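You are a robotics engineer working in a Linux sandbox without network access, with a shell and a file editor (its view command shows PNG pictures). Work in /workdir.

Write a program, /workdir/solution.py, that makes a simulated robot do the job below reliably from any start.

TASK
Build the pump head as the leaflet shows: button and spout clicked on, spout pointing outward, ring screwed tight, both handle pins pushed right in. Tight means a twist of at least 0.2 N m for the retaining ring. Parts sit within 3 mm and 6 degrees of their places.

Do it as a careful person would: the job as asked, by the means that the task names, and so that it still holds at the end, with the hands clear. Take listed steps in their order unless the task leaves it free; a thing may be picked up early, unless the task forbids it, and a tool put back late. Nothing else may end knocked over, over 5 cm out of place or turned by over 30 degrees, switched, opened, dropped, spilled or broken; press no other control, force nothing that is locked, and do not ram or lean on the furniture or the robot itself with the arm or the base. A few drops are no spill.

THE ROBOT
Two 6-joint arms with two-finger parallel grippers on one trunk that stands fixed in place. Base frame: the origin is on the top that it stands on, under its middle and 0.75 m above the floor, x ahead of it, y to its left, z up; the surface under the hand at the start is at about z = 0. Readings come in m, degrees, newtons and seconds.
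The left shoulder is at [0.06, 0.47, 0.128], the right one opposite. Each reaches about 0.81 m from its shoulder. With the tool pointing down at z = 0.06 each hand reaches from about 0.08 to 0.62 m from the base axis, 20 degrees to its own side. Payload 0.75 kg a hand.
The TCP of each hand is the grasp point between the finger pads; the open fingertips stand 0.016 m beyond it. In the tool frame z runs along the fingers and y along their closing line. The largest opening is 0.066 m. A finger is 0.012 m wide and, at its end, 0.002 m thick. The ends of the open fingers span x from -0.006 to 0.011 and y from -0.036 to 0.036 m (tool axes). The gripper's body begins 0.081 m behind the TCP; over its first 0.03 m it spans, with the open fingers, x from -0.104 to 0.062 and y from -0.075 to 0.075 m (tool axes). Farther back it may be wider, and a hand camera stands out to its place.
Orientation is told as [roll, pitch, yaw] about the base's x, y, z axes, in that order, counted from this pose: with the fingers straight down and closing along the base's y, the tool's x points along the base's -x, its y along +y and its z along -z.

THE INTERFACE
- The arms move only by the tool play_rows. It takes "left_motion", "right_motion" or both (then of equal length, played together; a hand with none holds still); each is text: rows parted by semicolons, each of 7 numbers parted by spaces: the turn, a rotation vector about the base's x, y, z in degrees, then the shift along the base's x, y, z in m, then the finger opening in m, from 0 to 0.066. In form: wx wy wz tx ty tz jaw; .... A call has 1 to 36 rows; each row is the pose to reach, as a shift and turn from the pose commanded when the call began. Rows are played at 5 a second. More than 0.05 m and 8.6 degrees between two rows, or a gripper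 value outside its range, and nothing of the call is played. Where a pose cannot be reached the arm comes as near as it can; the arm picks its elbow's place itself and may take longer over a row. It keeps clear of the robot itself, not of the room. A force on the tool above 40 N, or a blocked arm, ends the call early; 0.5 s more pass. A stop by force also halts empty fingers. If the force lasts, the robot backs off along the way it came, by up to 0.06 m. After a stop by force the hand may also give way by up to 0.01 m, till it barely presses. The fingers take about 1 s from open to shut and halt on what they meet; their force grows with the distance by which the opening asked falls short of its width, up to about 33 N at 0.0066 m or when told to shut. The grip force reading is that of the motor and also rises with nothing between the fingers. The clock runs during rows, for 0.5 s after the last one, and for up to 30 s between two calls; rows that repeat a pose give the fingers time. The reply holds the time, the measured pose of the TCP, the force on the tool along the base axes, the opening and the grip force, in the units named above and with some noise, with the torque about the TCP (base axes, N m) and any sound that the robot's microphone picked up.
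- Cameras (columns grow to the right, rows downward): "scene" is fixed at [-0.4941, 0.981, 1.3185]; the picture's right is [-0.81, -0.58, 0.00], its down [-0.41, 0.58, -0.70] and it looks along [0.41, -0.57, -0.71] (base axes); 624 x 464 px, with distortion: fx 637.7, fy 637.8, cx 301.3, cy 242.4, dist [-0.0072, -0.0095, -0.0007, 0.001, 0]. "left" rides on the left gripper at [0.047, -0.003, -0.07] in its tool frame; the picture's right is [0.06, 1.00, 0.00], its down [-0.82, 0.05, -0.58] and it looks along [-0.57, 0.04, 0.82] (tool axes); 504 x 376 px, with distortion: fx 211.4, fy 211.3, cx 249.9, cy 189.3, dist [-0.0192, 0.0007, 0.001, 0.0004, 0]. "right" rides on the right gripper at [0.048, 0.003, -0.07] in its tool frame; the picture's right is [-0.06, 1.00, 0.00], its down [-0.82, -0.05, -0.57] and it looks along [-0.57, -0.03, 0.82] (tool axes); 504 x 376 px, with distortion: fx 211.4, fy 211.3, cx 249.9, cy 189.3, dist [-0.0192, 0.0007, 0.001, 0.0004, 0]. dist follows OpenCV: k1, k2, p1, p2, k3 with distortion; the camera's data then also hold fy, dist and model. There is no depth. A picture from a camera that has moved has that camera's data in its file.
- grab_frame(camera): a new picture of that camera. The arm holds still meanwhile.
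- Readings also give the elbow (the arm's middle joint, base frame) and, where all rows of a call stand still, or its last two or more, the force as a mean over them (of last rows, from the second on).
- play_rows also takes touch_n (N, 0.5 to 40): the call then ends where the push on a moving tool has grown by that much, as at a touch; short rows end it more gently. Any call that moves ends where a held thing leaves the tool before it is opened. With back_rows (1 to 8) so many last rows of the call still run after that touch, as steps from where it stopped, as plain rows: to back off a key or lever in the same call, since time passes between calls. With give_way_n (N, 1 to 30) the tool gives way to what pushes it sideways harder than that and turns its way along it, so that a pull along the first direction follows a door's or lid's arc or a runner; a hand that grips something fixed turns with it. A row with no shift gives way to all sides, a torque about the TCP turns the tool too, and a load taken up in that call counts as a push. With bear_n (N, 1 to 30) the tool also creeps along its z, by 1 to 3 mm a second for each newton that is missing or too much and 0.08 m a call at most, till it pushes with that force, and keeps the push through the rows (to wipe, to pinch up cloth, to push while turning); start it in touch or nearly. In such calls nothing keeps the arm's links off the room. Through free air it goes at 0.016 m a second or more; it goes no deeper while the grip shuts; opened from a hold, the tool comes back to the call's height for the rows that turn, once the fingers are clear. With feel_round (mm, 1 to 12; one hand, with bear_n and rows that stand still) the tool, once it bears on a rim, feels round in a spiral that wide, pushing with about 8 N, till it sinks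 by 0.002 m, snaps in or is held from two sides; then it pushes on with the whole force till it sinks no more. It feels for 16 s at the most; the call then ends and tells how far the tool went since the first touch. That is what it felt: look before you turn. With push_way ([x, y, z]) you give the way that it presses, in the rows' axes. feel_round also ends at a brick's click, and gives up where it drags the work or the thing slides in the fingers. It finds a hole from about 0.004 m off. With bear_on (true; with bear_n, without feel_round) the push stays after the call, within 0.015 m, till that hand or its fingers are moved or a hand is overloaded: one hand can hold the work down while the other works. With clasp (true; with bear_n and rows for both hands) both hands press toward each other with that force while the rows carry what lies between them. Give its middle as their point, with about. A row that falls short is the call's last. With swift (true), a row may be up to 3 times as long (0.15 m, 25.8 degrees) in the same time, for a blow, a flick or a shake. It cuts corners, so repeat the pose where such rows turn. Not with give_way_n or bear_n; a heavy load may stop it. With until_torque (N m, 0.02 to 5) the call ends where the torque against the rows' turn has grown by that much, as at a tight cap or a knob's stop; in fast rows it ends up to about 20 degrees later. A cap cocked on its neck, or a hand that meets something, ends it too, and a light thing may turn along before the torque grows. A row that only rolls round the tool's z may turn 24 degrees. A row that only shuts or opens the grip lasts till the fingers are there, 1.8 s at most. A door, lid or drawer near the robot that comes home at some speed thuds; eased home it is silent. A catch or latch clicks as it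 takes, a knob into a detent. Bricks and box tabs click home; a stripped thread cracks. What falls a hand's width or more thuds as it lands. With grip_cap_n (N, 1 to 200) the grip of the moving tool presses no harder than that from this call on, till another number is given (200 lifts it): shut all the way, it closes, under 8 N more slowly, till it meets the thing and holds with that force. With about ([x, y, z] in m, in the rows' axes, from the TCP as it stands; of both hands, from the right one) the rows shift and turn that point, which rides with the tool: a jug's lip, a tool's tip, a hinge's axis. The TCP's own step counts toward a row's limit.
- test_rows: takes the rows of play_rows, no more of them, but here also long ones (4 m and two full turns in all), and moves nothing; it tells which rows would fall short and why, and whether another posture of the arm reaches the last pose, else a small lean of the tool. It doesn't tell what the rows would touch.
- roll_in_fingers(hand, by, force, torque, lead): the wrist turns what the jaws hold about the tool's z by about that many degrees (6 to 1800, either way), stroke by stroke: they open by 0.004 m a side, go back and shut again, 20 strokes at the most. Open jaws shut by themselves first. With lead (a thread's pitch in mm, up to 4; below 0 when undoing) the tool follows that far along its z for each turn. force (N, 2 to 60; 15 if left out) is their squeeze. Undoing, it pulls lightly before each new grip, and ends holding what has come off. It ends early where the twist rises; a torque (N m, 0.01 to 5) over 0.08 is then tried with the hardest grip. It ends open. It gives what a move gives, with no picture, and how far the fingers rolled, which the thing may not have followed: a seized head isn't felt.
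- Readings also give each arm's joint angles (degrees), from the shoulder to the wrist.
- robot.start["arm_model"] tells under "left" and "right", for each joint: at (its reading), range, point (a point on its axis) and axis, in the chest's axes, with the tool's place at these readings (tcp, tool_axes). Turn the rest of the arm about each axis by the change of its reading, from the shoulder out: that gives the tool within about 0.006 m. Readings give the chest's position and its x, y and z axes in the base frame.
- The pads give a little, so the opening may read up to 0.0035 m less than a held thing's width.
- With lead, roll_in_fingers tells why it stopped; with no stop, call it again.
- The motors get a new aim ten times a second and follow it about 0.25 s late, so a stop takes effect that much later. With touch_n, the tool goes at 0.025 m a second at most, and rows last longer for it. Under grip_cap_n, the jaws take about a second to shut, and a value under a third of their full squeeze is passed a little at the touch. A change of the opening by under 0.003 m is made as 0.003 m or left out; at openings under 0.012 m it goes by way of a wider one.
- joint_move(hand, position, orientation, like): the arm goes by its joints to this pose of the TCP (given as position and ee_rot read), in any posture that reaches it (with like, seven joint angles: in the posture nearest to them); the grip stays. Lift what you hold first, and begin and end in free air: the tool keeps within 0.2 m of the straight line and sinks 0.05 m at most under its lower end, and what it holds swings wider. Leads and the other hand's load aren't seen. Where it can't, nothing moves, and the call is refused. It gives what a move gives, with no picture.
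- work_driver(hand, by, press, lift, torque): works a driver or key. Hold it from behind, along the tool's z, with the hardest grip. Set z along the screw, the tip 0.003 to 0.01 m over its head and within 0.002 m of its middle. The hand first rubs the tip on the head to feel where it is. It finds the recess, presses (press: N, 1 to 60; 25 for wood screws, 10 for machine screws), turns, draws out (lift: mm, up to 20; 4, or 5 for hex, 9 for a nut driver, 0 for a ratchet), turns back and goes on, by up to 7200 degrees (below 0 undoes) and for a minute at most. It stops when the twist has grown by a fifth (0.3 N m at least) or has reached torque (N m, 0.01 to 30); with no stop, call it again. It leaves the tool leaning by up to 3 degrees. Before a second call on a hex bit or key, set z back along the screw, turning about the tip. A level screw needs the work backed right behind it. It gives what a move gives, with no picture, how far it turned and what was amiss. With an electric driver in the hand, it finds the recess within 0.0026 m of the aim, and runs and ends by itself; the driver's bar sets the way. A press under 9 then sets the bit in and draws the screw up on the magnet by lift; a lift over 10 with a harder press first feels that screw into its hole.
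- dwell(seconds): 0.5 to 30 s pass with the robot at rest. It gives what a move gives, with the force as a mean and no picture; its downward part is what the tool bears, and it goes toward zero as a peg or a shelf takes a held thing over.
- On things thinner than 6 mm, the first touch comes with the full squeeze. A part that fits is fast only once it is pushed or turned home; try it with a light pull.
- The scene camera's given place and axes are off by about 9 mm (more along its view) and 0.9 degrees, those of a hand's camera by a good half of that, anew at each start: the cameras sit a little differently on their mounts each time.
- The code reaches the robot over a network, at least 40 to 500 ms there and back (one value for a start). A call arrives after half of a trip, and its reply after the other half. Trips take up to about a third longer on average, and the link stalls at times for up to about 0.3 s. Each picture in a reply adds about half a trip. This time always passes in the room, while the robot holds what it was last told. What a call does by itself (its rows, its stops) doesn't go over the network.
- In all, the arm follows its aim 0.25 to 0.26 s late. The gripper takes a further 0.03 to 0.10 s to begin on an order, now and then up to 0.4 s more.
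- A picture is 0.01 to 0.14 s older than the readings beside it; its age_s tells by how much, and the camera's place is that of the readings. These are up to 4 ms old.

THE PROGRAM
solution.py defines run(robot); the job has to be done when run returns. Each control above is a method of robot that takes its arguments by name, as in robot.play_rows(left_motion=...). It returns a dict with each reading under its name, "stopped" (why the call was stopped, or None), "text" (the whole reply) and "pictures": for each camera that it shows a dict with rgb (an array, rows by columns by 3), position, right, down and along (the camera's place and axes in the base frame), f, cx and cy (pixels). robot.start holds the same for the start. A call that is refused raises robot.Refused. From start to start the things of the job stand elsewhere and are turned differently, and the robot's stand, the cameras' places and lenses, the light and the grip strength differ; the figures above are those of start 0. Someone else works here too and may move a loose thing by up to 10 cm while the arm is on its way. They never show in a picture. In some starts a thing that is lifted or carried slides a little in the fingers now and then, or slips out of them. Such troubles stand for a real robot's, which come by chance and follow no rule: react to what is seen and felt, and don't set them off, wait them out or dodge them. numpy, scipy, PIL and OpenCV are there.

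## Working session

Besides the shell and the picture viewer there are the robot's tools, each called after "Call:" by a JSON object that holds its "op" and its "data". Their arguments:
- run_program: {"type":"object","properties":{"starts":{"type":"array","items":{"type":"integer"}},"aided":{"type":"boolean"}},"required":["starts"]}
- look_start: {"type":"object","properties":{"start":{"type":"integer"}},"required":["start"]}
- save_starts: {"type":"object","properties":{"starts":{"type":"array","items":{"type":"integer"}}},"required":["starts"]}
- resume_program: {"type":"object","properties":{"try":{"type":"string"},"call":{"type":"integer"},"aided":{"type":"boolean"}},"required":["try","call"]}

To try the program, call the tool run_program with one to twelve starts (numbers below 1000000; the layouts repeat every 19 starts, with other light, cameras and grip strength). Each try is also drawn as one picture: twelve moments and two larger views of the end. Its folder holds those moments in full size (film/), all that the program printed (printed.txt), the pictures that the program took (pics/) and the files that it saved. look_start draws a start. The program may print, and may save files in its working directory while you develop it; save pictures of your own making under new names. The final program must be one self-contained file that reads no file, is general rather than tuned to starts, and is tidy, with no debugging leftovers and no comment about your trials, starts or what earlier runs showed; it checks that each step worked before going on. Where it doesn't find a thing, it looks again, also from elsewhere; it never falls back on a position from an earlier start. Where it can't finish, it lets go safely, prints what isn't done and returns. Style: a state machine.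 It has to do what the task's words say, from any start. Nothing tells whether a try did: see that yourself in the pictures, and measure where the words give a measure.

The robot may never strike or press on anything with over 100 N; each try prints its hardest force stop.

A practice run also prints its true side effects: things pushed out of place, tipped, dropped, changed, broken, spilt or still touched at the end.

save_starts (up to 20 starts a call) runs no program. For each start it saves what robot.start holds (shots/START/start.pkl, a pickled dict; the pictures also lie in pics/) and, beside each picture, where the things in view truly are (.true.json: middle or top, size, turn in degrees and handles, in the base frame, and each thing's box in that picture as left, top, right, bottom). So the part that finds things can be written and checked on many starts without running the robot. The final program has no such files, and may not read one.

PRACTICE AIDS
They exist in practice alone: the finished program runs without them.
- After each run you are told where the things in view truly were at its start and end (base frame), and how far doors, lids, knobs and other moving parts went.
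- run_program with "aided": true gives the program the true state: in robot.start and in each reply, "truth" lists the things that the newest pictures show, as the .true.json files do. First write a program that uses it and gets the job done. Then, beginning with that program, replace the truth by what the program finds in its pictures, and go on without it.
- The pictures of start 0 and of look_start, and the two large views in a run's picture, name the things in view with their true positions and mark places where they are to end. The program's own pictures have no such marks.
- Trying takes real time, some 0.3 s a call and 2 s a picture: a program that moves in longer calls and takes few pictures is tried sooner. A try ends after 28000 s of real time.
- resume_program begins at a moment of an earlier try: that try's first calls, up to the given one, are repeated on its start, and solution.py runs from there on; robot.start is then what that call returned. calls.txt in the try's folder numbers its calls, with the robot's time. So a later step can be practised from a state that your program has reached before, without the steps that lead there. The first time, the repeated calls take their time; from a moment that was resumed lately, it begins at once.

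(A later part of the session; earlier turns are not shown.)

```bash
cd /workdir; cat src/00_head.py src/10_poses.py src/20_mesh.py src/30_models.py
```

```text
"""Builds the pump head with two soft arms, guided by their hand cameras.

Poses are 4 x 4 matrices in the base frame, in metres. Models and offsets are written in millimetres.
"""
import collections
import functools
import itertools
import re

import cv2
import numpy as np
from scipy.spatial import cKDTree
from scipy.spatial.transform import Rotation

MM = 0.001
DEG = np.pi / 180
EX, EY, EZ = np.eye(3)
UNITS = np.repeat([MM, DEG], 3)
# ---------------------------------------------------------------------------------------------- poses

def unit(v):
    return v / np.maximum(np.linalg.norm(v, axis=-1, keepdims=True), 1e-12)


def exp_turn(v):
    return cv2.Rodrigues(np.array(v, float))[0]


def log_turn(R):
    v = np.array([R[2, 1] - R[1, 2], R[0, 2] - R[2, 0], R[1, 0] - R[0, 1]]) / 2
    sin, cos = np.sqrt(v @ v), (R[0, 0] + R[1, 1] + R[2, 2] - 1) / 2
    if cos < -0.99:
        return Rotation.from_matrix(R).as_rotvec()
    return v * (np.arctan2(sin, cos) / sin if sin > 1e-12 else 1)


def pose(R=np.eye(3), p=(0, 0, 0)):
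    M = np.eye(4)
    M[:3, :3], M[:3, 3] = R, p
    return M


def shift(x=0.0, y=0.0, z=0.0):
    """A shift given in millimetres."""
    return pose(p=(x * MM, y * MM, z * MM))


def turn(axis, degrees):
    return pose(exp_turn(axis * degrees * DEG))


def inverse(M):
    return pose(M[:3, :3].T, -M[:3, :3].T @ M[:3, 3])


def apply(M, points):
    return np.asarray(points) @ M[:3, :3].T + M[:3, 3]


def nudge(M, d):
    """The pose M shifted by d[:3] and turned about its own origin by the rotation vector d[3:]."""
    return pose(exp_turn(d[3:]) @ M[:3, :3], M[:3, 3] + d[:3])


def gap(A, B):
    """The nudge that takes pose B to pose A."""
    return np.concatenate([A[:3, 3] - B[:3, 3], log_turn(A[:3, :3] @ B[:3, :3].T)])


def heading(v):
    return np.arctan2(v[1], v[0]) / DEG


def angle(a, b):
    return np.arccos(np.clip(unit(a) @ unit(b), -1, 1)) / DEG


def distance(A, B):
    """How far apart the origins of two poses are, in millimetres."""
    return np.linalg.norm(A[:3, 3] - B[:3, 3]) / MM


def cheapest(costs, extra):
    """The least of some costs, once extra(k), which is slow and never below 0, is added; and its number k."""
    best = np.inf, None
    for k in np.argsort(costs):
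        if costs[k] >= best[0]:
            break
        best = min(best, (costs[k] + extra(k), k), key=first)
    return best


def first(option):
    return option[0]


def grid(*spans):
    """All points of a regular grid about the origin; each span is (reach, step)."""
    axes = [np.arange(-int(reach / step), int(reach / step) + 1) * step for reach, step in spans]
    return np.stack(np.meshgrid(*axes, indexing='ij'), -1).reshape(-1, len(spans))
# --------------------------------------------------------------------------------------------- meshes

def skin(loops):
    """A closed mesh (corners, triangles) over a stack of loops."""
    loops = np.asarray(loops, float)
    m, n = loops.shape[:2]
    i, j = np.meshgrid(np.arange(m - 1), np.arange(n), indexing='ij')
    a, b, k = (i * n + j).ravel(), (i * n + (j + 1) % n).ravel(), np.arange(1, n - 1)
    faces = [np.c_[a, b, b + n], np.c_[a, b + n, a + n], np.c_[0 * k, k + 1, k], np.c_[0 * k, k, k + 1] + (m - 1) * n]
    return loops.reshape(-1, 3), np.vstack(faces)


def circle(radius, n):
    a = np.arange(n) * 2 * np.pi / n
    return np.c_[np.cos(a), np.sin(a), 0 * a] * radius * (1 + (np.pi / n) ** 2 / 3)


def lathe(profile, n=24, at=(0, 0, 0), about=np.eye(4)):
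    """A solid of revolution; the profile lists (radius, height) from the bottom round the outside."""
    corners, faces = skin([circle(r, n) + [0, 0, z] for r, z in profile])
    return corners @ about[:3, :3].T + at, faces


def hoop(profile, n=32):
    corners, faces = lathe(profile + profile[:1], n)
    return corners[:-n], faces[:-2 * (n - 2)] % (len(corners) - n)


def box(x0, x1, y0, y1, z0, z1):
    (x0, x1), (y0, y1) = sorted((x0, x1)), sorted((y0, y1))
    return skin([[(x0, y0, z), (x1, y0, z), (x1, y1, z), (x0, y1, z)] for z in (z0, z1)])


def sweep(path, section, side):
    """A section carried along a path, with its second axis kept along side."""
    path = np.asarray(path, float)
    d = unit(np.diff(path, axis=0))
    along = unit(np.vstack([d[:1], d[:-1] + d[1:], d[-1:]]))
    across = np.cross(side, along) / np.sum(along * np.vstack([d, d[-1:]]), 1)[:, None]
    return skin([p + np.outer(section[:, 0], a) + np.outer(section[:, 1], side) for p, a in zip(path, across)])


def arc(centre, radius, start, end, n):
    a = np.linspace(start, end, n) * DEG
    return np.c_[np.cos(a), np.sin(a)] * radius + centre


class Shape:
    """Painted meshes with their convex edges and with points strewn over their surface."""

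    def __init__(self, **painted):
        self.painted = painted
        pieces = [(PAINTS.index(paint), V, F) for paint, meshes in painted.items() for V, F in meshes]
        starts = np.cumsum([0] + [len(V) for _, V, _ in pieces])
        self.corners = np.vstack([V for _, V, _ in pieces]) * MM
        self.faces = np.vstack([F + start for (_, _, F), start in zip(pieces, starts)])
        self.paint = np.concatenate([np.full(len(F), paint) for paint, _, F in pieces])
        a, b, c = self.corners[self.faces].transpose(1, 0, 2)
        cross = np.cross(b - a, c - a)
        self.normals = unit(cross)
        self.centre = (self.corners.min(0) + self.corners.max(0)) / 2
        self.radius = np.linalg.norm(self.corners - self.centre, axis=1).max()

        edges = np.stack([self.faces, np.roll(self.faces, -1, 1)], 2).reshape(-1, 2)
        order = np.lexsort((edges[:, 0] < edges[:, 1], edges.max(1), edges.min(1)))
        edges, sides = edges[order][1::2], (order // 3).reshape(-1, 2)[:, ::-1]
        n1, n2 = self.normals[sides[:, 0]], self.normals[sides[:, 1]]
        cos = np.sum(n1 * n2, 1)
        convex = np.sum(np.cross(n1, n2) * (self.corners[edges[:, 1]] - self.corners[edges[:, 0]]), 1) > 0
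        keep = convex & (cos < 0.9999)
        self.edges, self.sides, self.sharp = edges[keep], sides[keep], cos[keep] < 0.75

        area = np.cumsum(np.linalg.norm(cross, axis=1))
        n = max(300, int(area[-1] / 2 / (3.5 * MM) ** 2))
        self.dot_face = np.searchsorted(area, (np.arange(n) + 0.5) * area[-1] / n)
        self.few = np.linspace(0, n - 1, 140).astype(int)
        u, v = (np.arange(n)[:, None] * [0.7548777, 0.5698403] % 1).T
        weights = np.c_[1 - np.sqrt(u), np.sqrt(u) * (1 - v), np.sqrt(u) * v]
        self.dots = np.einsum('ij,ijk->ik', weights, self.corners[self.faces[self.dot_face]])

    def joined(self, others):
        """This shape with others, each at its pose."""
        painted = {paint: list(meshes) for paint, meshes in self.painted.items()}
        for shape, M in others:
            for paint, meshes in shape.painted.items():
                painted.setdefault(paint, []).extend((apply(M, V * MM) / MM, F) for V, F in meshes)
        return Shape(**painted)

    def triangles(self, M):
        return apply(M, self.corners)[self.faces]

    def on_edges(self, edge, t):
        """Points at the fractions t of the given edges, and the edges' directions."""
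        a, b = self.corners[self.edges[edge, 0]], self.corners[self.edges[edge, 1]]
        return a + t[:, None] * (b - a), unit(b - a)
# --------------------------------------------------------------------------------------------- models

PAINTS = ['black', 'slate', 'grey', 'white', 'steel', 'red', 'orange', 'yellow', 'green']


def finger(side):
    """A finger in the tool's frame when the grip is shut."""
    loops = []
    for z, bulge in ((-80, 0), (-60, 5), (-53, 7), (-47, 6), (-41, 3.2), (-37, 0), (16, 0)):
        d = 16 - z
        far, near, outer = -1.9 - 0.36 * min(d, 72), 7.9 + 0.2 * min(d, 72) + bulge, 2 + 0.43 * min(d, 60)
        loop = np.array([(far, 0.1 * d, z), (near, 0.12 * d, z), (near, outer, z), (far, outer, z)])
        loops.append((loop * [1, side, 1])[::side])
    return Shape(black=[skin(loops)])


FINGERS = {side: finger(side) for side in (1, -1)}
HAND_BOXES = np.array([[(28, -26, -101), (78, 26, -58)], [(-104, -75, -200), (62, 75, -81)]])   # camera, body


@functools.lru_cache(8)
def hand(opening):
    fingers = [(shape, shift(y=side * opening / 2)) for side, shape in FINGERS.items()]
    return Shape(black=[box(*ends.T.ravel()) for ends in HAND_BOXES]).joined(fingers)


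@functools.lru_cache(8)
def hand_dots(opening):
    dots = hand(opening).dots
    return np.vstack([dots[::12], dots[dots[:, 2] > -0.03]])


def housing():
    body = lathe([(56, 0), (56, 25.2), (53.9, 27.3), (40.1, 27.3), (40.1, 43.8), (38.3, 45.6), (26.7, 45.6), (26.7, 54),
                  (24.7, 54), (24.7, 14), (8.5, 14), (8.5, 25.8), (4.2, 25.8), (4.2, 14)], 40)
    socket = lathe([(11.7, 16), (11.7, 30), (5, 30), (5, 18)], 20, (64.2, 0, 0))
    pieces = [body, socket, box(50, 74.8, -11, 11, 10.6, 16.8), box(-74.4, -50, -15.2, 15.2, 9, 25.9)]
    for s in (1, -1):
        pieces += [box(-9.1, 9.1, 38.5 * s, 41 * s, 25, 44), box(10.3, 14.7, 42 * s, 51.5 * s, 25, 35.4)]
    return Shape(black=pieces)


def handle():
    path = np.vstack([(9.7, 47.7), arc((-45.6, 23.4), 24.3, 90, 180, 7),
                      arc((-45.6, -23.4), 24.3, 180, 270, 7), (9.7, -47.7)])
    section = np.array([(-6.3, 0), (6.3, 0), (6.3, 14.4), (-6.3, 14.4)])
    holes = [lathe([(2.6, 41.35), (2.6, 54.05)], 12, (0, 0, 7.8), turn(EX, 90 * s)) for s in (1, -1)]
    return Shape(slate=[sweep(np.c_[path, np.zeros(len(path))], section, EZ)] + holes)


def spout():
    path = np.vstack([(0, 26.8), arc((32.5, 15), 11.8, 90, 19, 6), (46.9, 9.4)])
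    hub = lathe([(4.7, 0), (4.7, 11.2), (8.4, 11.2), (8.4, 31.5), (7.3, 34), (4.9, 35)], 16)
    return Shape(black=[hub], steel=[sweep(np.insert(path, 1, 0, 1), circle(4.3, 12), EY)])


def tray():
    posts = [lathe([(7, 7), (7, 21.2), (3, 21.2), (3, 9)], 16, (-35.1, -75.1, 0)),
             lathe([(8.8, 7), (8.8, 17)], 16, (-35.1, -10, 0)),
             lathe([(11, 7), (11, 21.5), (5.1, 21.5), (5.1, 9)], 20, (-12, 65, 0)), box(-42, -31.7, 59, 71, 7, 29.7)]
    posts += [box(36 + 2.5 * s, 36 + 7.5 * s, y - 2, y + 2, 7, 18) for y in (-66, -51, 9, 24) for s in (1, -1)]
    return Shape(grey=[box(-70, 70, -110, 110, 0, 8)], white=posts)


SHAPES = {
    'housing': housing(), 'handle': handle(), 'spout': spout(), 'tray': tray(),
    'valve': Shape(orange=[lathe([(2.6, 0), (2.6, 13), (8.2, 13), (8.2, 14.6), (4.9, 14.6), (4.9, 34)], 16)]),
    'spring': Shape(steel=[hoop([(11.5, 0), (11.5, 34), (10.1, 34), (10.1, 0)], 20)]),
    'bellows': Shape(white=[lathe([(23.9, 0), (23.9, 37.7), (5.5, 37.7), (5.5, 46)], 32)]),
    'button': Shape(red=[lathe([(23.9, 0), (23.9, 1.5), (20.9, 1.5), (19.6, 18)], 32)]),
    'ring': Shape(grey=[hoop([(29.9, 0), (29.8, 19), (21, 19), (21, 17.4), (28, 17.4), (28, 0)])]),
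    'pin': Shape(steel=[lathe([(1.5, 0), (2.2, 1.5), (2.2, 25)], 12)], yellow=[lathe([(6.3, 24), (6.3, 35)], 16)]),
}
```

```bash
cd /workdir; cat src/40_views.py src/50_fit.py
```

```text
# ------------------------------------------------------------------------------------------- pictures

MAT = 0.65                                                   # the mat is greener than this
CELL = 2 * MM
PLAN = np.stack(np.meshgrid(np.arange(-0.14, 0.72, CELL), np.arange(-0.7, 0.7, CELL), indexing='ij'), -1)


def ramp(x, low, high):
    return np.clip((x - low) / (high - low), 0, 1)


def camera_pose(picture):
    u, _, v = np.linalg.svd(np.array([picture['right'], picture['down'], picture['along']]).T)
    return pose(u @ v, picture['position'])


class View:
    """One picture of a hand camera, freed of its distortion, with its edges and what covers it."""

    def __init__(self, picture):
        self.size = np.array(picture['rgb'].shape[1::-1])
        self.focal = np.array([picture['f'], picture.get('fy', picture['f'])])
        self.middle = np.array([picture['cx'], picture['cy']])
        self.lens = np.vstack([np.c_[np.diag(self.focal), self.middle], EZ])
        maps = cv2.initUndistortRectifyMap(self.lens, np.array(picture.get('dist', np.zeros(5)), float), None,
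                                           self.lens, self.size.tolist(), cv2.CV_32FC1)
        self.rgb = cv2.remap(picture['rgb'], *maps, cv2.INTER_CUBIC, borderMode=cv2.BORDER_REPLICATE)
        self.cover(np.zeros((0, 3, 3)))

    def cover(self, triangles):
        """Notes the camera-frame triangles of the hand, and masks them in the picture."""
        self.covers, self.free = triangles, self.beside(triangles)
        View.edge_field.cache_clear()

    def beside(self, triangles):
        """1 where the picture is clear of some camera-frame triangles and of its own border, else 0."""
        mask = np.ones(self.rgb.shape[:2], np.uint8)
        for corners in self.project(triangles[triangles[..., 2].min(1) > 0.004]).clip(-4000, 4000).round():
            cv2.fillConvexPoly(mask, corners.astype(np.int32), 0)
        return cv2.erode(mask, np.ones((7, 7), np.uint8), borderValue=0, borderType=cv2.BORDER_CONSTANT)

    def project(self, points):
        return points[..., :2] / np.maximum(points[..., 2:], 1e-4) * self.focal + self.middle

    def inside(self, uv):
        return ((uv > 3) & (uv < self.size - 4)).all(-1)

    def steepness(self):
        """For each pixel, the steepness of its ray: 1 straight down, 0 for a level or rising ray."""
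        x, y = (np.float32((np.arange(n) - c) / f) for n, c, f in zip(self.size, self.middle, self.focal))
        a, b, c = np.float32(-self.camera.value[2, :3])
        return np.maximum(a * x + b * y[:, None] + c, 0) / np.sqrt(x ** 2 + y[:, None] ** 2 + 1)

    def tones(self):
        """The smoothed picture on a square-root scale, which evens out light and shade."""
        return np.sqrt(cv2.GaussianBlur(self.rgb.astype(np.float32), (0, 0), 0.7) + 4)

    @functools.lru_cache(5)
    def slopes(self):
        """The colour gradients along the columns and the rows, and their usual size on plain ground."""
        tones = self.tones()
        gx, gy = (cv2.Sobel(tones, -1, dx, 1 - dx, scale=0.125) for dx in (1, 0))
        return gx, gy, float(np.median(np.linalg.norm(gx[::4, ::4], axis=2)))

    @functools.lru_cache(8)
    def edge_field(self, blur):
        """Edge direction (as a doubled angle) times edge strength, spread over blur pixels."""
        gx, gy, noise = self.slopes()
        xx, yy, xy = (np.einsum('ijk,ijk->ij', a, b) for a, b in ((gx, gx), (gy, gy), (gx, gy)))
        field = np.dstack([xx - yy, 2 * xy]) / (xx + yy + (0.12 + 3 * noise) ** 2)[..., None]
        return cv2.GaussianBlur(field, (0, 0), blur) * (1 + 0.5 * blur) * self.free[..., None]

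    @functools.lru_cache(20)
    def paints(self):
        """How well each pixel suits each paint, from 0 to 255. Bare steel is told by its many edges."""
        hue = hues(self.tones())
        mat = (hue[..., 1] > MAT) & (self.free > 0)
        level = np.percentile(hue[..., 0][mat] if mat.any() else hue[..., 0], 30)
        light, green, warm = cv2.split(hue * np.float32([1, 8, 8] / level))
        hot = ramp(warm, 1.6, 2.6)
        plain = ramp(green, 1, 0.5) * (1 - hot)
        busy = cv2.GaussianBlur(np.linalg.norm(self.edge_field(0.5), axis=2), (0, 0), 2)
        suits = dict(black=plain * ramp(light, 1, 0.7), slate=plain * ramp(abs(light - 0.95), 0.55, 0.3),
                     grey=plain * ramp(light, 0.7, 0.95), white=plain * ramp(light, 0.85, 1.15),
                     steel=ramp(busy, 0.1, 0.5) * ramp(green, 1.5, 0.9) * (1 - hot), red=hot * ramp(green, -1.3, -1.9),
                     orange=hot * ramp(abs(green + 0.95), 1.1, 0.6), yellow=hot * ramp(green, -0.3, 0.2),
                     green=1 - plain - hot)
        return (np.dstack([suits[paint] for paint in PAINTS]) * 255).astype(np.uint8)

    def plan(self, image, height):
        """An image of this view, laid on the level plane at a height."""
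        cell = np.array([[0, CELL, PLAN[0, 0, 0]], [CELL, 0, PLAN[0, 0, 1]], [0, 0, height], [0, 0, 1]])
        return cv2.warpPerspective(image, self.lens @ inverse(self.camera.value)[:3] @ cell, PLAN.shape[1::-1],
                                   flags=cv2.INTER_LINEAR | cv2.WARP_INVERSE_MAP)

    def edge_peaks(self, uv, normal, reach):
        """Offsets and strengths of the edges that cross the normals within reach pixels of uv."""
        gx, gy, noise = self.slopes()
        steps = np.arange(-reach - 1, reach + 1.01, 0.5)
        at = uv[:, None] + steps[:, None] * normal[:, None]
        gx, gy, nx, ny = sample(gx, at), sample(gy, at), normal[:, 0, None, None], normal[:, 1, None, None]
        across = cv2.GaussianBlur(np.linalg.norm(gx * nx + gy * ny, axis=2), (3, 1), 0)
        along = np.linalg.norm(gx * ny - gy * nx, axis=2)
        a, b, c = across[:, :-2], across[:, 1:-1], across[:, 2:]
        offset = steps[1:-1] + 0.25 * (a - c) / np.minimum(a - 2 * b + c, -1e-6)
        strength = np.maximum(b - 0.7 * along[:, 1:-1] - 1.5 * noise, 0) * ((b >= a) & (b > c))
        return np.where(strength > 0, offset, 0), strength / (strength + 0.15 + 2 * noise)

    def normals(self, points, directions):
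        """Where camera-frame edge points lie in the picture, and the edges' normals there."""
        uv = self.project(points)
        d = unit(self.project(points + 1e-4 * directions) - uv)
        return uv, np.stack([d[..., 1], -d[..., 0]], -1)

    def shows(self, points, triangles):
        """Which camera-frame points are in the picture and behind neither the hands nor the triangles."""
        seen = (points[:, 2] > 0.015) & self.inside(self.project(points))
        seen[seen] = ~hidden(points[seen], np.vstack([self.covers] + triangles))
        return seen

    def outline(self, shape, M, others=(), spacing=2.5):
        """The visible edge points of a shape at camera-frame pose M: edge, place on it, whether on a contour."""
        corners = apply(M, shape.corners)
        front = np.sum(shape.normals * (inverse(M)[:3, 3] - shape.corners[shape.faces[:, 0]]), 1)[shape.sides] > 0
        contour = front[:, 0] != front[:, 1]
        edge = np.flatnonzero((contour | front[:, 0] & shape.sharp) & (corners[shape.edges, 2].max(1) > 0.02))
        a, b = corners[shape.edges[edge, 0]], corners[shape.edges[edge, 1]]
        length = np.minimum(np.linalg.norm(self.project(a) - self.project(b), axis=1), 500) / spacing
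        ends = np.r_[0, np.cumsum(length)]
        at = np.arange(0.5, ends[-1], max(1, ends[-1] / 1800))
        k = np.searchsorted(ends, at) - 1
        t = (at - ends[k]) / length[k]
        seen = self.shows(a[k] + t[:, None] * (b - a)[k], [corners[shape.faces], *others])
        return edge[k[seen]], t[seen], contour[edge[k[seen]]]

    def support(self, points, directions, shifts, blur):
        """The mean edge evidence under camera-frame edge points for each camera-frame shift."""
        _, normal = self.normals(points, directions)
        field = sample(self.edge_field(blur), self.project(points + shifts[:, None]))
        nx, ny = normal.T
        return (field[..., 0] * (nx * nx - ny * ny) + field[..., 1] * 2 * nx * ny).mean(1)


def hidden(points, triangles, slack=1.2 * MM):
    """Which points lie behind some triangles, as seen from the origin."""
    a, b, c = triangles.transpose(1, 0, 2)
    normal = np.cross(b - a, c - a)
    depth = np.sum(normal * a, 1)
    a, b, c, normal, depth = (x[depth < 0].astype(np.float32) for x in (a, b, c, normal, depth))
    near = (points - slack * unit(points)).astype(np.float32)
    behind = near @ normal.T < depth
    for p, q in ((a, b), (b, c), (c, a)):
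        behind &= near @ np.cross(p, q).T <= 0
    return behind.any(1)


def hues(tones):
    """Lightness, greenness and warmth (red against blue) of square-root tones."""
    return tones @ np.float32([[1 / 3, -0.65, 1], [1 / 3, 1, 0], [1 / 3, -0.35, -1]])


def sample(image, uv):
    return cv2.remap(image, uv.astype(np.float32), None, cv2.INTER_LINEAR)
# ---------------------------------------------------------------------------- fitting models to edges

class Node:
    """A pose that an adjustment may change."""
    size = 6
    step = staticmethod(nudge)

    def __init__(self, value, free=True):
        self.value, self.free, self.spread = value.copy(), free, np.zeros((self.size, self.size))


class Numbers(Node):
    """Plain numbers that an adjustment may change."""
    step = staticmethod(np.add)

    def __init__(self, values):
        self.size = len(values)
        super().__init__(np.array(values, float))


WORLD = Node(np.eye(4), free=False)


class Sight:
    """A shape, placed on a node by an offset, as one view shows it. With no weight it only covers others."""

    def __init__(self, view, shape, node, offset=np.eye(4), weight=1.0, camera=None, choose=None):
        self.view, self.shape, self.node, self.offset, self.weight = view, shape, node, offset, weight
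        self.camera, self.choose = camera or view.camera, choose
        self.count, self.score = 0, 0.0

    def pose(self):
        return inverse(self.camera.value) @ self.node.value @ self.offset

    def trace(self, others, spacing=2.5):
        """Takes the edge points that should be visible now; returns their directions."""
        self.edge, self.t, contour = self.view.outline(self.shape, self.pose(), others, spacing)
        self.points, directions = self.shape.on_edges(self.edge, self.t)
        self.trust = np.where(contour, 1, 0.4)
        if self.choose:
            self.trust = self.trust * self.choose(self.points, contour)
        self.count = self.trust.sum()
        return directions

    def search(self, others, reach):
        M, directions = self.pose(), self.trace(others)
        if self.count:
            self.uv, self.normal = self.view.normals(apply(M, self.points), directions @ M[:3, :3].T)
            self.offsets, self.strengths = self.view.edge_peaks(self.uv, self.normal, reach)

    def equations(self, width):
        """The least-squares term of the edge points, each matched with its likeliest edge."""
        P = apply(self.pose(), self.points)
        misses = self.offsets - np.sum((self.view.project(P) - self.uv) * self.normal, 1)[:, None]
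        liking = self.strengths / (1 + (misses / width) ** 2)
        best = np.arange(len(P)), liking.argmax(1)
        miss = misses[best]
        weight = self.weight * self.trust * liking[best] / (1 + (miss / width) ** 2) / (1 + width ** 2)
        self.score = float(self.trust @ (self.strengths[best] * np.exp(-0.8 * miss ** 2)) / self.count)
        n = self.normal * self.view.focal
        pull = np.c_[n, -np.sum(n * P[:, :2], 1) / P[:, 2]] / P[:, 2:] @ self.camera.value[:3, :3].T
        world = apply(self.camera.value, P)
        nodes = [node for node in (self.node, self.camera) if node.free]
        slopes = [np.c_[pull, np.cross(world - n.value[:3, 3], pull)] * (1 if n is self.node else -1) for n in nodes]
        return nodes, np.hstack(slopes) if nodes else None, miss, weight


class Tie:
    """Something known beforehand: misses(), in standard deviations, should be small."""

    def __init__(self, nodes, misses):
        self.nodes, self.misses = [node for node in nodes if node.free], misses

    def slopes(self):
        now, columns = self.misses(), []
        for node in self.nodes:
            value = node.value
            for step in np.eye(node.size) * 1e-6:
                node.value = node.step(value, step)
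                columns.append((now - self.misses()) / 1e-6)
            node.value = value
        return np.array(columns).reshape(-1, len(now)).T


def tie(node, M, sigma, on=WORLD):
    """The node stands at pose M in the frame of another; sigma is in mm and degrees, in that frame's axes."""
    return Tie([node, on], lambda: gap(inverse(on.value) @ node.value, M) / (UNITS * sigma))


def solve(terms):
    """One least-squares step; each term holds free nodes, slopes, misses and weights."""
    nodes = list(dict.fromkeys(node for term in terms for node in term[0]))
    ends = np.cumsum([0] + [node.size for node in nodes])
    place = {node: np.arange(start, start + node.size) for node, start in zip(nodes, ends)}
    normal, right = np.eye(ends[-1]) * 1e-3, np.zeros(ends[-1])
    for group, slopes, misses, weights in terms:
        if group:
            k = np.concatenate([place[node] for node in group])
            normal[np.ix_(k, k)] += (slopes.T * weights) @ slopes
            right[k] += slopes.T @ (weights * misses)
    spread = np.linalg.inv(normal)
    step = spread @ right
    for node, k in place.items():
        node.value, node.spread = node.step(node.value, step[k]), spread[np.ix_(k, k)]


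def adjust(sights, ties=(), reaches=(5, 3, 2)):
    """Moves all free nodes till the shapes' edges lie on the pictures' edges and the ties are kept."""
    for reach in reaches:
        for sight, others in covering(sights):
            sight.search(others, reach)
        slopes = [t.slopes() for t in ties]
        for width in np.maximum(reach * np.array([0.6, 0.35, 0.2, 0.2]), 0.5):
            solve([s.equations(width) for s in sights if s.weight and s.count]
                  + [(t.nodes, slope, t.misses(), 1) for t, slope in zip(ties, slopes)])


def covering(sights):
    """Each sight that has weight, with the triangles of the other shapes that may cover it in its view."""
    poses = [s.pose() for s in sights]
    centres = np.array([apply(M, s.shape.centre) for s, M in zip(sights, poses)])
    sizes = np.arcsin(np.minimum([s.shape.radius for s in sights] / np.linalg.norm(centres, axis=1), 1))
    near = np.arccos(np.clip(unit(centres) @ unit(centres).T, -1, 1)) < sizes + sizes[:, None]
    for sight, row in zip(sights, near):
        if sight.weight:
            yield sight, [s.shape.triangles(M) for s, M, close in zip(sights, poses, row)
                          if close and s.view is sight.view and s is not sight]


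def mean_score(sights):
    return sum(s.score * s.count for s in sights) / (sum(s.count for s in sights) + 1e-9)
```

```bash
cd /workdir; cat src/55_search.py src/60_kinematics.py src/65_eye.py
```

```text
# ------------------------------------------------------------------------------------ finding the parts

LAYERS = (4 + 8 * np.arange(7)) * MM
UPSIDE_DOWN, ON_SIDE = turn(EX, 180), turn(EY, 90)
RESTS = {                                                    # the ways in which each part can lie
    'tray': [np.eye(4)], 'housing': [np.eye(4)], 'handle': [np.eye(4)],
    'bellows': [np.eye(4), ON_SIDE, turn(EY, 156)], 'ring': [np.eye(4), UPSIDE_DOWN],
    'button': [np.eye(4), UPSIDE_DOWN], 'valve': [np.eye(4), UPSIDE_DOWN, turn(EY, 73), turn(EY, 99)],
    'pin': [ON_SIDE, turn(EY, 80), UPSIDE_DOWN], 'spout': [np.eye(4), turn(EX, 90), turn(EX, -90)],
    'spring': [np.eye(4), ON_SIDE],
}
CRADLES = {                                                  # where the tray is shaped to hold a part
    'pin': [shift(36, y, 16) @ turn(EX, 90) for y in (-46.5, 28.5)], 'valve': [shift(-35, -75, 9)],
    'spout': [shift(-12, 65, 10.5) @ turn(EZ, 180)], 'spring': [shift(-35, -10, 8)],
}
ROBOT = [(0, 0, 0.05), (0.045, 0.47, 0.105), (0.045, -0.47, 0.105)]   # its three feet: x, y, radius
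ROUND = {'valve', 'spring', 'bellows', 'button', 'ring', 'pin'}


class Thing(Node):
    """The tray or a part, where it was last seen."""

    def __init__(self, kind, M=np.eye(4), shape=None):
        super().__init__(M)
        self.kind, self.shape, self.score = kind, shape or SHAPES[kind], 0.0
        self.lost, self.searches = True, 0

    def centre(self):
        return apply(self.value, self.shape.centre)

    def dots(self):
        return apply(self.value, self.shape.dots)

    def spun(self, degrees):
        """Its pose if it were turned about the upright through its middle."""
        return pose(p=self.centre()) @ turn(EZ, degrees) @ pose(p=-self.centre()) @ self.value

    def lowest(self):
        return apply(self.value, self.shape.corners)[:, 2].min()

    def resting(self, loose=10):
        """The tie that keeps it near where it is, and level on the mat if it stands there on a flat side."""
        level = pose(exp_turn(np.cross(self.value[:3, 2], EZ) * np.sign(self.value[2, 2]))) @ self.value
        level[:3, 3] = self.value[:3, 3]
        if abs(self.value[2, 2]) < 0.99 or self.kind == 'spout':
            return tie(self, self.value.copy(), [loose, loose, 4, 8, 8, 15])
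        on_mat = self.lowest() < (15 if self.shape.radius > 0.04 else 4) * MM
        level[2, 3] -= apply(level, self.shape.corners)[:, 2].min() * on_mat
        return tie(self, level, [loose, loose, 0.7 if on_mat else 4, 0.4, 0.4, 15])


def cells(points):
    """The rows and columns of the plan's cells under some points."""
    index = np.round((points[..., :2] - PLAN[0, 0]) / CELL).astype(int)
    return tuple(np.moveaxis(np.clip(index, 0, np.array(PLAN.shape[:2]) - 1), -1, 0))


def disc(radius):
    return cv2.getStructuringElement(cv2.MORPH_ELLIPSE, (2 * int(radius / CELL) + 1,) * 2)


def footprint(thing):
    """1 in the plan's cells under a thing, else 0."""
    outline = cv2.convexHull(np.stack(cells(apply(thing.value, thing.shape.corners))[::-1], 1).astype(np.int32))
    return cv2.fillConvexPoly(np.zeros(PLAN.shape[:2], np.uint8), outline, 1)


def layers(views, paints, known, heights=LAYERS):
    """How well each cell of each layer suits each of the paints, by all views in which no known thing hides it."""
    total = np.zeros((len(heights),) + PLAN.shape[:2] + (len(paints) + 1,), np.float32)
    for view in views:
        C = inverse(view.camera.value)
        hiding = [t.shape.triangles(C @ t.value)[(t.shape.paint == PAINTS.index('white')) | (t.kind != 'tray')]
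                  for t in known]
        weight = view.beside(np.vstack([view.covers] + hiding)) * ramp(view.steepness(), 0.45, 1) ** 2
        image = np.dstack([view.paints()[..., paints] * weight[..., None], 255 * weight])
        for layer, height in zip(total, heights):
            layer += view.plan(image, height)
    return (total[..., :-1] + 3) / (total[..., -1:] + 10)


def open_ground(views, known):
    """1 in the cells that are not under the robot, the leaflet or anything else large and unknown."""
    blocked = (layers(views, [PAINTS.index('green')], [], [0])[0, ..., 0] < 0.5).astype(np.uint8)
    for thing in known:
        blocked &= 1 - footprint(thing)
    blocked = cv2.morphologyEx(blocked, cv2.MORPH_OPEN, np.ones((61, 61), np.uint8))
    for x, y, radius in ROBOT:
        blocked[np.hypot(*(PLAN - [x, y]).T).T < radius] = 1
    return 1 - blocked


def guesses(kind, views, known, allowed):
    """For each way to lie, the poses at which a part's paints best fill its shape and end at its outline."""
    shape = SHAPES[kind]
    paints, paint = np.unique(shape.paint[shape.dot_face], return_inverse=True)
    volume = layers(views, paints, known)
    steps = np.array(volume.strides) // volume.itemsize
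    likely = (volume[..., np.bincount(paint).argmax()] > 0.35).any(0).astype(np.uint8)
    places = cv2.dilate(likely, disc(0.04 if kind in ('handle', 'ring', 'spout') else 0.01)) & allowed
    stride = 4 if kind == 'tray' else 2 if shape.radius > 0.02 else 1
    rows, columns = np.array(np.nonzero(places[::stride, ::stride])) * stride
    raised = sum((footprint(t)[rows, columns] for t in known if t.kind == 'tray'), 0 * rows)
    spots = np.c_[PLAN[rows, columns], raised * 8 * MM]
    flat = np.c_[raised, rows, columns] @ steps[:3]
    for rest in RESTS[kind] if len(rows) else []:
        spins, poses, scores = 1 if kind in ROUND and abs(rest[2, 2]) > 0.99 else 24, [], []
        for yaw in np.arange(spins) * 360 / spins:
            M = turn(EZ, yaw) @ rest
            M[:3, 3] = -apply(M, shape.centre) * [1, 1, 0] - apply(M, shape.corners)[:, 2].min() * EZ
            inner = apply(M, shape.dots)
            halo = inner + 9 * MM * unit(shape.normals[shape.dot_face] @ M[:3, :3].T * [1, 1, 0])
            clear = shape.few[cKDTree(inner[:, :2]).query(halo[shape.few, :2])[0] > 7 * MM]
            filled = []
            for points, k in ((inner, shape.few), (halo, clear)):
                layer = np.abs(points[k, 2:] - LAYERS[:-1]).argmin(1)
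                offsets = np.c_[layer, np.round(points[k, :2] / CELL).astype(int), paint[k]] @ steps
                filled.append(volume.take(flat[:, None] + offsets, mode='clip').mean(1))
            poses.append(M)
            scores.append(filled[0] - 0.8 * filled[1])
        scores, yaws = np.array(scores), np.arange(spins) * 360 / spins
        for _ in range(6 if spins == 1 or shape.radius > 0.04 else 14):
            i, j = np.unravel_index(scores.argmax(), scores.shape)
            yield scores[i, j], pose(p=spots[j]) @ poses[i]
            alike = abs((yaws - yaws[i] + 180) % 360 - 180) < 25
            scores[np.ix_(alike, np.linalg.norm(spots - spots[j], axis=1) < 0.6 * shape.radius)] = -1


def find(sought, views, known, allowed, hints=()):
    """The likeliest place of a thing, tried against the pictures' edges; None if there is none."""
    kind = sought.kind
    free = allowed * np.prod([1 - footprint(t) for t in known if t.kind not in ('tray', 'handle')], 0, np.uint8)
    trials = [(0.2 * filling - 0.08 * (kind != 'spout' and abs(M[2, 2] - RESTS[kind][0][2, 2]) > 0.3), M)
              for filling, M in guesses(kind, views, known, free)]
    trials += [(0.15, tray.value @ M) for tray in known if tray.kind == 'tray' for M in CRADLES.get(kind, [])]
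    trials += [(0.05, M) for M in hints]
    tried, fitted = [], []
    for liking, M in trials:
        thing = Thing(kind, M, sought.shape)
        sights = sights_of(thing, views, known)
        if sights and all(t.kind != kind or np.linalg.norm(t.centre() - thing.centre()) > 0.012 for t in known):
            shifts = grid((6, 1.5), (6, 1.5), (3 * (kind in ('pin', 'spout')), 3)) * MM
            tried.append((slide(sights, [M], shifts) + liking, liking, sights))
    for _, liking, sights in sorted(tried, key=lambda t: -t[0])[:6]:
        thing = sights[0].node
        tilt, low = angle(thing.value[:3, 2], EZ), thing.lowest() * (thing.lowest() > 14 * MM)
        adjust(sights, [thing.resting()])
        thing.score = mean_score(sights)
        odd = ramp(abs(thing.lowest() - low - 5 * MM) / MM, 6.5, 12) + ramp(abs(angle(thing.value[:3, 2], EZ) - tilt), 12, 22)
        fitted.append((thing.score + liking - 0.3 * odd, thing))
        thing.notes = 0, fitted[-1][0]
    find.last = [t for _, t in sorted(fitted, key=lambda t: -t[0])]
    return max(fitted, key=lambda t: t[0])[1] if fitted else None


def fixed(node):
    return Node(node.value, free=False)


def sights_of(thing, views, others, most=4):
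    """The sights of a thing in the nearest views that show it, followed by those of what may cover it there."""
    def seen(view):
        uv = view.project(apply(inverse(view.camera.value), thing.dots()[thing.shape.few]))
        return sample(view.free, uv[None]).mean() / np.linalg.norm(view.camera.value[:3, 3] - thing.centre())

    views = sorted((view for view in views if seen(view) > 1), key=lambda view: -seen(view))[:most]
    near = [t for t in others if t is not thing and np.linalg.norm(t.centre() - thing.centre()) < 0.1 + t.shape.radius]
    return [Sight(view, t.shape, t, weight=float(t is thing), camera=fixed(view.camera))
            for t in [thing] + near for view in views]


def slide(sights, poses, shifts, blur=1.5):
    """Puts the first sight's node at the pose and shift that the edges support best; returns that support."""
    node, best = sights[0].node, (-1, None)
    for node.value in poses:
        support, count = np.zeros(len(shifts)), 10
        for sight, others in covering(sights):
            M, directions = sight.pose(), sight.trace(others, spacing=4)
            k = sight.trust == 1
            if k.any():
                edges = apply(M, sight.points[k]), directions[k] @ M[:3, :3].T
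                support += k.sum() * sight.view.support(*edges, shifts @ sight.camera.value[:3, :3], blur)
                count += k.sum()
        if support.max() / count > best[0]:
            best = support.max() / count, pose(p=shifts[support.argmax()]) @ node.value
    node.value = best[1]
    return best[0]


def bundle(views, things, reaches=(5, 3, 2)):
    """Fits the things, the cameras and the joints' errors to all views at once."""
    sights = []
    for view, thing in itertools.product(views, things):
        centre = apply(inverse(view.camera.value), thing.centre())
        if np.linalg.norm(centre) < 0.45 and angle(centre, EZ) < 62:
            sights.append(Sight(view, thing.shape, thing))
    eyes = dict.fromkeys(view.eye for view in views)
    ties = [view.eye.hold(view, [0.7, 0.7, 0.7, 0.12, 0.12, 0.12]) for view in views]
    ties += [eye.usual_errors() for eye in eyes] + [thing.resting(30) for thing in things]
    ties += [tie(eye.mount, eye.fingers_mount, [0.3, 0.3, 0.5, 0.25, 0.25, 0.25]) for eye in eyes]
    adjust(sights, ties, reaches)
    return mean_score(sights)
# ----------------------------------------------------------------------------------------- kinematics

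SIDES = {'left': 1, 'right': -1}
SHOULDER = np.array([0.06, 0.47, 0.128])
UPPER_ARM, UPPER_BEND, FOREARM, HAND = 0.3059, 11.23 * DEG, 0.3, 0.1997
LOWEST = np.array([-60, -60, 20, -100, 12, -168]) * DEG
HIGHEST = np.array([75.3, 66, 160, 100, 122, 168]) * DEG     # the first joint is held up by the robot's body
DOWN = pose(np.diag([-1.0, 1.0, -1.0]))


def about_y(a):
    c, s = np.cos(a), np.sin(a)
    return np.array([[c, 0, s], [0, 1, 0], [-s, 0, c]])


def about_z(a):
    c, s = np.cos(a), np.sin(a)
    return np.array([[c, -s, 0], [s, c, 0], [0, 0, 1]])


def forward(side, q):
    """The tool's pose at the joint angles q."""
    swing = about_z(-side * q[0])
    fore = swing @ about_y(q[1] + q[2])
    R = fore @ about_z(-side * q[3]) @ about_y(q[4]) @ about_z(-side * q[5])
    elbow = SHOULDER * [1, side, 1] + UPPER_ARM * swing @ about_y(q[1] + UPPER_BEND)[:, 2]
    return pose(R, elbow + FOREARM * fore[:, 2] + HAND * R[:, 2])


def backward(side, M):
    """The joint angles for one or many tool poses, the elbow up and the wrist bent down; NaN if out of reach."""
    x, y, z = (M[..., :3, 3] - HAND * M[..., :3, 2] - SHOULDER * [1, side, 1]).T
    cos = (x * x + y * y + z * z - UPPER_ARM ** 2 - FOREARM ** 2) / (2 * UPPER_ARM * FOREARM)
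    swing, bend = np.arctan2(y, x), np.arccos(np.where(abs(cos) < 1, cos, np.nan))
    lift = np.arctan2(np.hypot(x, y), z) - np.arctan2(FOREARM * np.sin(bend), UPPER_ARM + FOREARM * cos)
    s, c, S, C = np.sin(swing), np.cos(swing), np.sin(lift + bend), np.cos(lift + bend)
    W = np.einsum('ij...,...jk->ik...', [[c * C, s * C, -S], [-s, c, 0 * s], [c * S, s * S, C]], M[..., :3, :3])
    return np.array([-side * swing, lift - UPPER_BEND, bend + UPPER_BEND, -side * np.arctan2(W[1, 2], W[0, 2]),
                     np.arccos(np.clip(W[2, 2], -1, 1)), -side * np.arctan2(W[2, 1], -W[2, 0])]).T


def levers(q):
    """How hard gravity loads the shoulder, the elbow, the forearm's roll and the wrist; 1 is about the most."""
    q = q.T
    upper, fore = np.sin(q[1] + UPPER_BEND), q[1] + q[2]
    hand = np.sin(fore) * np.cos(q[4]) + np.cos(fore) * np.sin(q[4]) * np.cos(q[3])
    elbow = 0.8 * np.sin(fore) + 0.2 * hand
    roll = -np.sin(fore) * np.sin(q[4]) * np.sin(q[3])
    wrist = np.sin(fore) * np.cos(q[4]) * np.cos(q[3]) + np.cos(fore) * np.sin(q[4])
    return np.array([0 * roll, 0.6 * upper + 0.45 * elbow, elbow, roll, wrist, 0 * roll]).T


def polar(side, swing, reach, height, twist=0, lean=0):
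    """A tool pose told from the shoulder: swung toward the middle, leaning outward, twisted about itself."""
    outward = pose(p=SHOULDER * [1, side, 0]) @ turn(EZ, -side * swing) @ shift(reach, 0, height)
    return outward @ turn(EY, -lean) @ turn(EZ, side * twist) @ DOWN


def jacobian(side, q, point=np.eye(4)):
    """How a pose that rides with the tool moves with each joint."""
    M = forward(side, q) @ point
    return np.array([gap(forward(side, q + step) @ point, M) / 1e-6 for step in np.eye(6) * 1e-6]).T
# ---------------------------------------------------------------------------------------- calibration

def read_pose(reading, name):
    R = Rotation.from_euler('xyz', reading[name + '_ee_rot'], degrees=True).as_matrix()
    return pose(R @ DOWN[:3, :3], reading[name + '_position'])


class Eye:
    """A hand camera with what is known of its mount and of how far its arm's joints are off their readings."""

    def __init__(self, name, start):
        self.name, self.side = name, SIDES[name]
        self.given_mount = inverse(read_pose(start, name)) @ camera_pose(start['pictures'][name])
        self.mount, self.fingers_mount = Node(self.given_mount), self.given_mount
        self.errors = Numbers(np.zeros(10))

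    def true_joints(self, q):
        return q + self.errors.value[:6] + np.r_[0, self.errors.value[6:], 0] * levers(q)

    def tool(self, q):
        """Where the tool truly is at the joint readings q."""
        return forward(self.side, self.true_joints(q))

    def view(self, picture, opening):
        view = View(picture)
        view.eye, view.opening = self, opening
        view.q = backward(self.side, camera_pose(picture) @ inverse(self.given_mount))
        view.camera = Node(self.camera(view.q))
        self.cover(view)
        return view

    def camera(self, q):
        return self.tool(q) @ self.mount.value

    def cover(self, view):
        view.cover(np.vstack([s.shape.triangles(s.pose()) for s in self.finger_sights(view)]))

    def finger_sights(self, view):
        def slim_part(points, contour):
            x, y, z = points.T / MM
            return contour & ((z > -32) | (z > -50) & (x < -10) & (abs(y) < 9))
        return [Sight(view, shape, WORLD, shift(y=side * view.opening / 2), camera=self.mount, choose=slim_part)
                for side, shape in FINGERS.items()]

    def find_mount(self, views):
        """Finds how the camera sits on the hand from the fingers' outlines."""
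        sights = [sight for view in views for sight in self.finger_sights(view)]
        for view in views:
            view.cover(np.zeros((0, 3, 3)))
        shifts, support = grid((13, 1), (13, 1), (13, 1.5)) * MM, 0
        for sight in sights:
            M, directions = sight.pose(), sight.trace([], spacing=6)
            k = sight.trust > 0
            support += sight.view.support(apply(M, sight.points[k]), directions[k] @ M[:3, :3].T, shifts, 2)
        self.mount.value = self.mount.value @ pose(p=-shifts[support.argmax()])
        adjust(sights, [tie(self.mount, self.given_mount, [5, 5, 5, 0.35, 0.35, 0.35])])
        self.fingers_mount = self.mount.value
        for view in views:
            self.cover(view)
        return mean_score(sights)

    def hold(self, view, sigma):
        """The tie that keeps a view's camera near where the arm's joints put it."""
        def misses():
            return gap(view.camera.value @ inverse(self.mount.value), self.tool(view.q)) / (UNITS * sigma)
        return Tie([view.camera, self.errors, self.mount], misses)

    def usual_errors(self):
        return Tie([self.errors], lambda: self.errors.value / DEG / [1, 1, 1, 2.5, 1.8, 2.5, 0.4, 0.4, 0.3, 0.3])


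def landmarks(views, reach, half=9):
    """Spots that look alike in the plans of two views: the views' numbers, the rays, how alike, whether bare mat."""
    size, found = half + reach, []
    plans = [view.plan(hues(view.tones()) * np.float32([0.4, 1.5, 1]), 0) for view in views]
    seen = [view.plan(view.free * (view.steepness() > 0.5), 0) for view in views]
    whole = [cv2.erode(mask, np.ones((2 * half - 3,) * 2, np.uint8)) for mask in seen]
    for i, plan in enumerate(plans):
        corner = sum(cv2.cornerMinEigenVal(channel, 11) for channel in cv2.split(plan)) * whole[i]
        peaks = (corner == cv2.dilate(corner, np.ones((13, 13)))) & (corner > 0)
        for r, c in np.argwhere(peaks[size:-size, size:-size]) + size:
            patch = plan[r - half:r + half + 1, c - half:c + half + 1]
            for j in (j for j in range(i + 1, len(views)) if seen[j][r, c]):
                around = plans[j][r - size:r + size + 1, c - size:c + size + 1]
                _, alike, _, (dc, dr) = cv2.minMaxLoc(cv2.matchTemplate(around, patch, cv2.TM_CCOEFF_NORMED))
                r2, c2 = r + dr - reach, c + dc - reach
                if alike > 0.7 and 0 < min(dr, dc) and max(dr, dc) < 2 * reach and whole[j][r2, c2]:
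                    ends = (i, PLAN[r, c]), (j, PLAN[r2, c2])
                    rays = [apply(inverse(views[k].camera.value), [*at, 0]) for k, at in ends]
                    found.append(((i, j), rays, alike, patch[..., 1].min() > 1.5 * MAT))
    return [np.array(column) for column in zip(*found)]


def line_up(views):
    """Finds the joints' errors: they have to bring each landmark to one place in all views."""
    eyes = list(dict.fromkeys(view.eye for view in views))

    def misses():
        cameras = np.array([view.eye.camera(view.q) for view in views])[which] / MM
        slope = np.einsum('nkij,nkj->nki', cameras[..., :3, :3], rays)
        slope = slope[..., :2] / slope[..., 2:]
        places = cameras[..., :2, 3] + slope * (np.where(bare, 0, 11)[:, None, None] - cameras[..., 2, 3:])
        apart, parallax = places[:, 0] - places[:, 1], np.where(bare, 0, 4)[:, None] * (slope[:, 0] - slope[:, 1])
        rise = -np.sum(apart * parallax, 1) / (np.sum(parallax ** 2, 1) + 1)
        return np.c_[apart + rise[:, None] * parallax, rise]

    for reach, widths in ((28, (50, 35, 25, 18, 12, 9, 6)), (9, (8, 5, 3, 3))):
        which, rays, alike, bare = landmarks(views, reach)
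        for width in widths:
            weights = np.sqrt(ramp(alike, 0.6, 0.9)) / (1 + np.sum(misses() ** 2, 1) / width ** 2) / min(width, 6)
            ties = [Tie([eye.errors for eye in eyes], lambda: (misses() * weights[:, None]).ravel())]
            solve([(t.nodes, t.slopes(), t.misses(), 1) for t in ties + [eye.usual_errors() for eye in eyes]])
        for view in views:
            view.camera.value = view.eye.camera(view.q)
    return np.sum(np.linalg.norm(misses(), axis=1) < 3), len(which)
```

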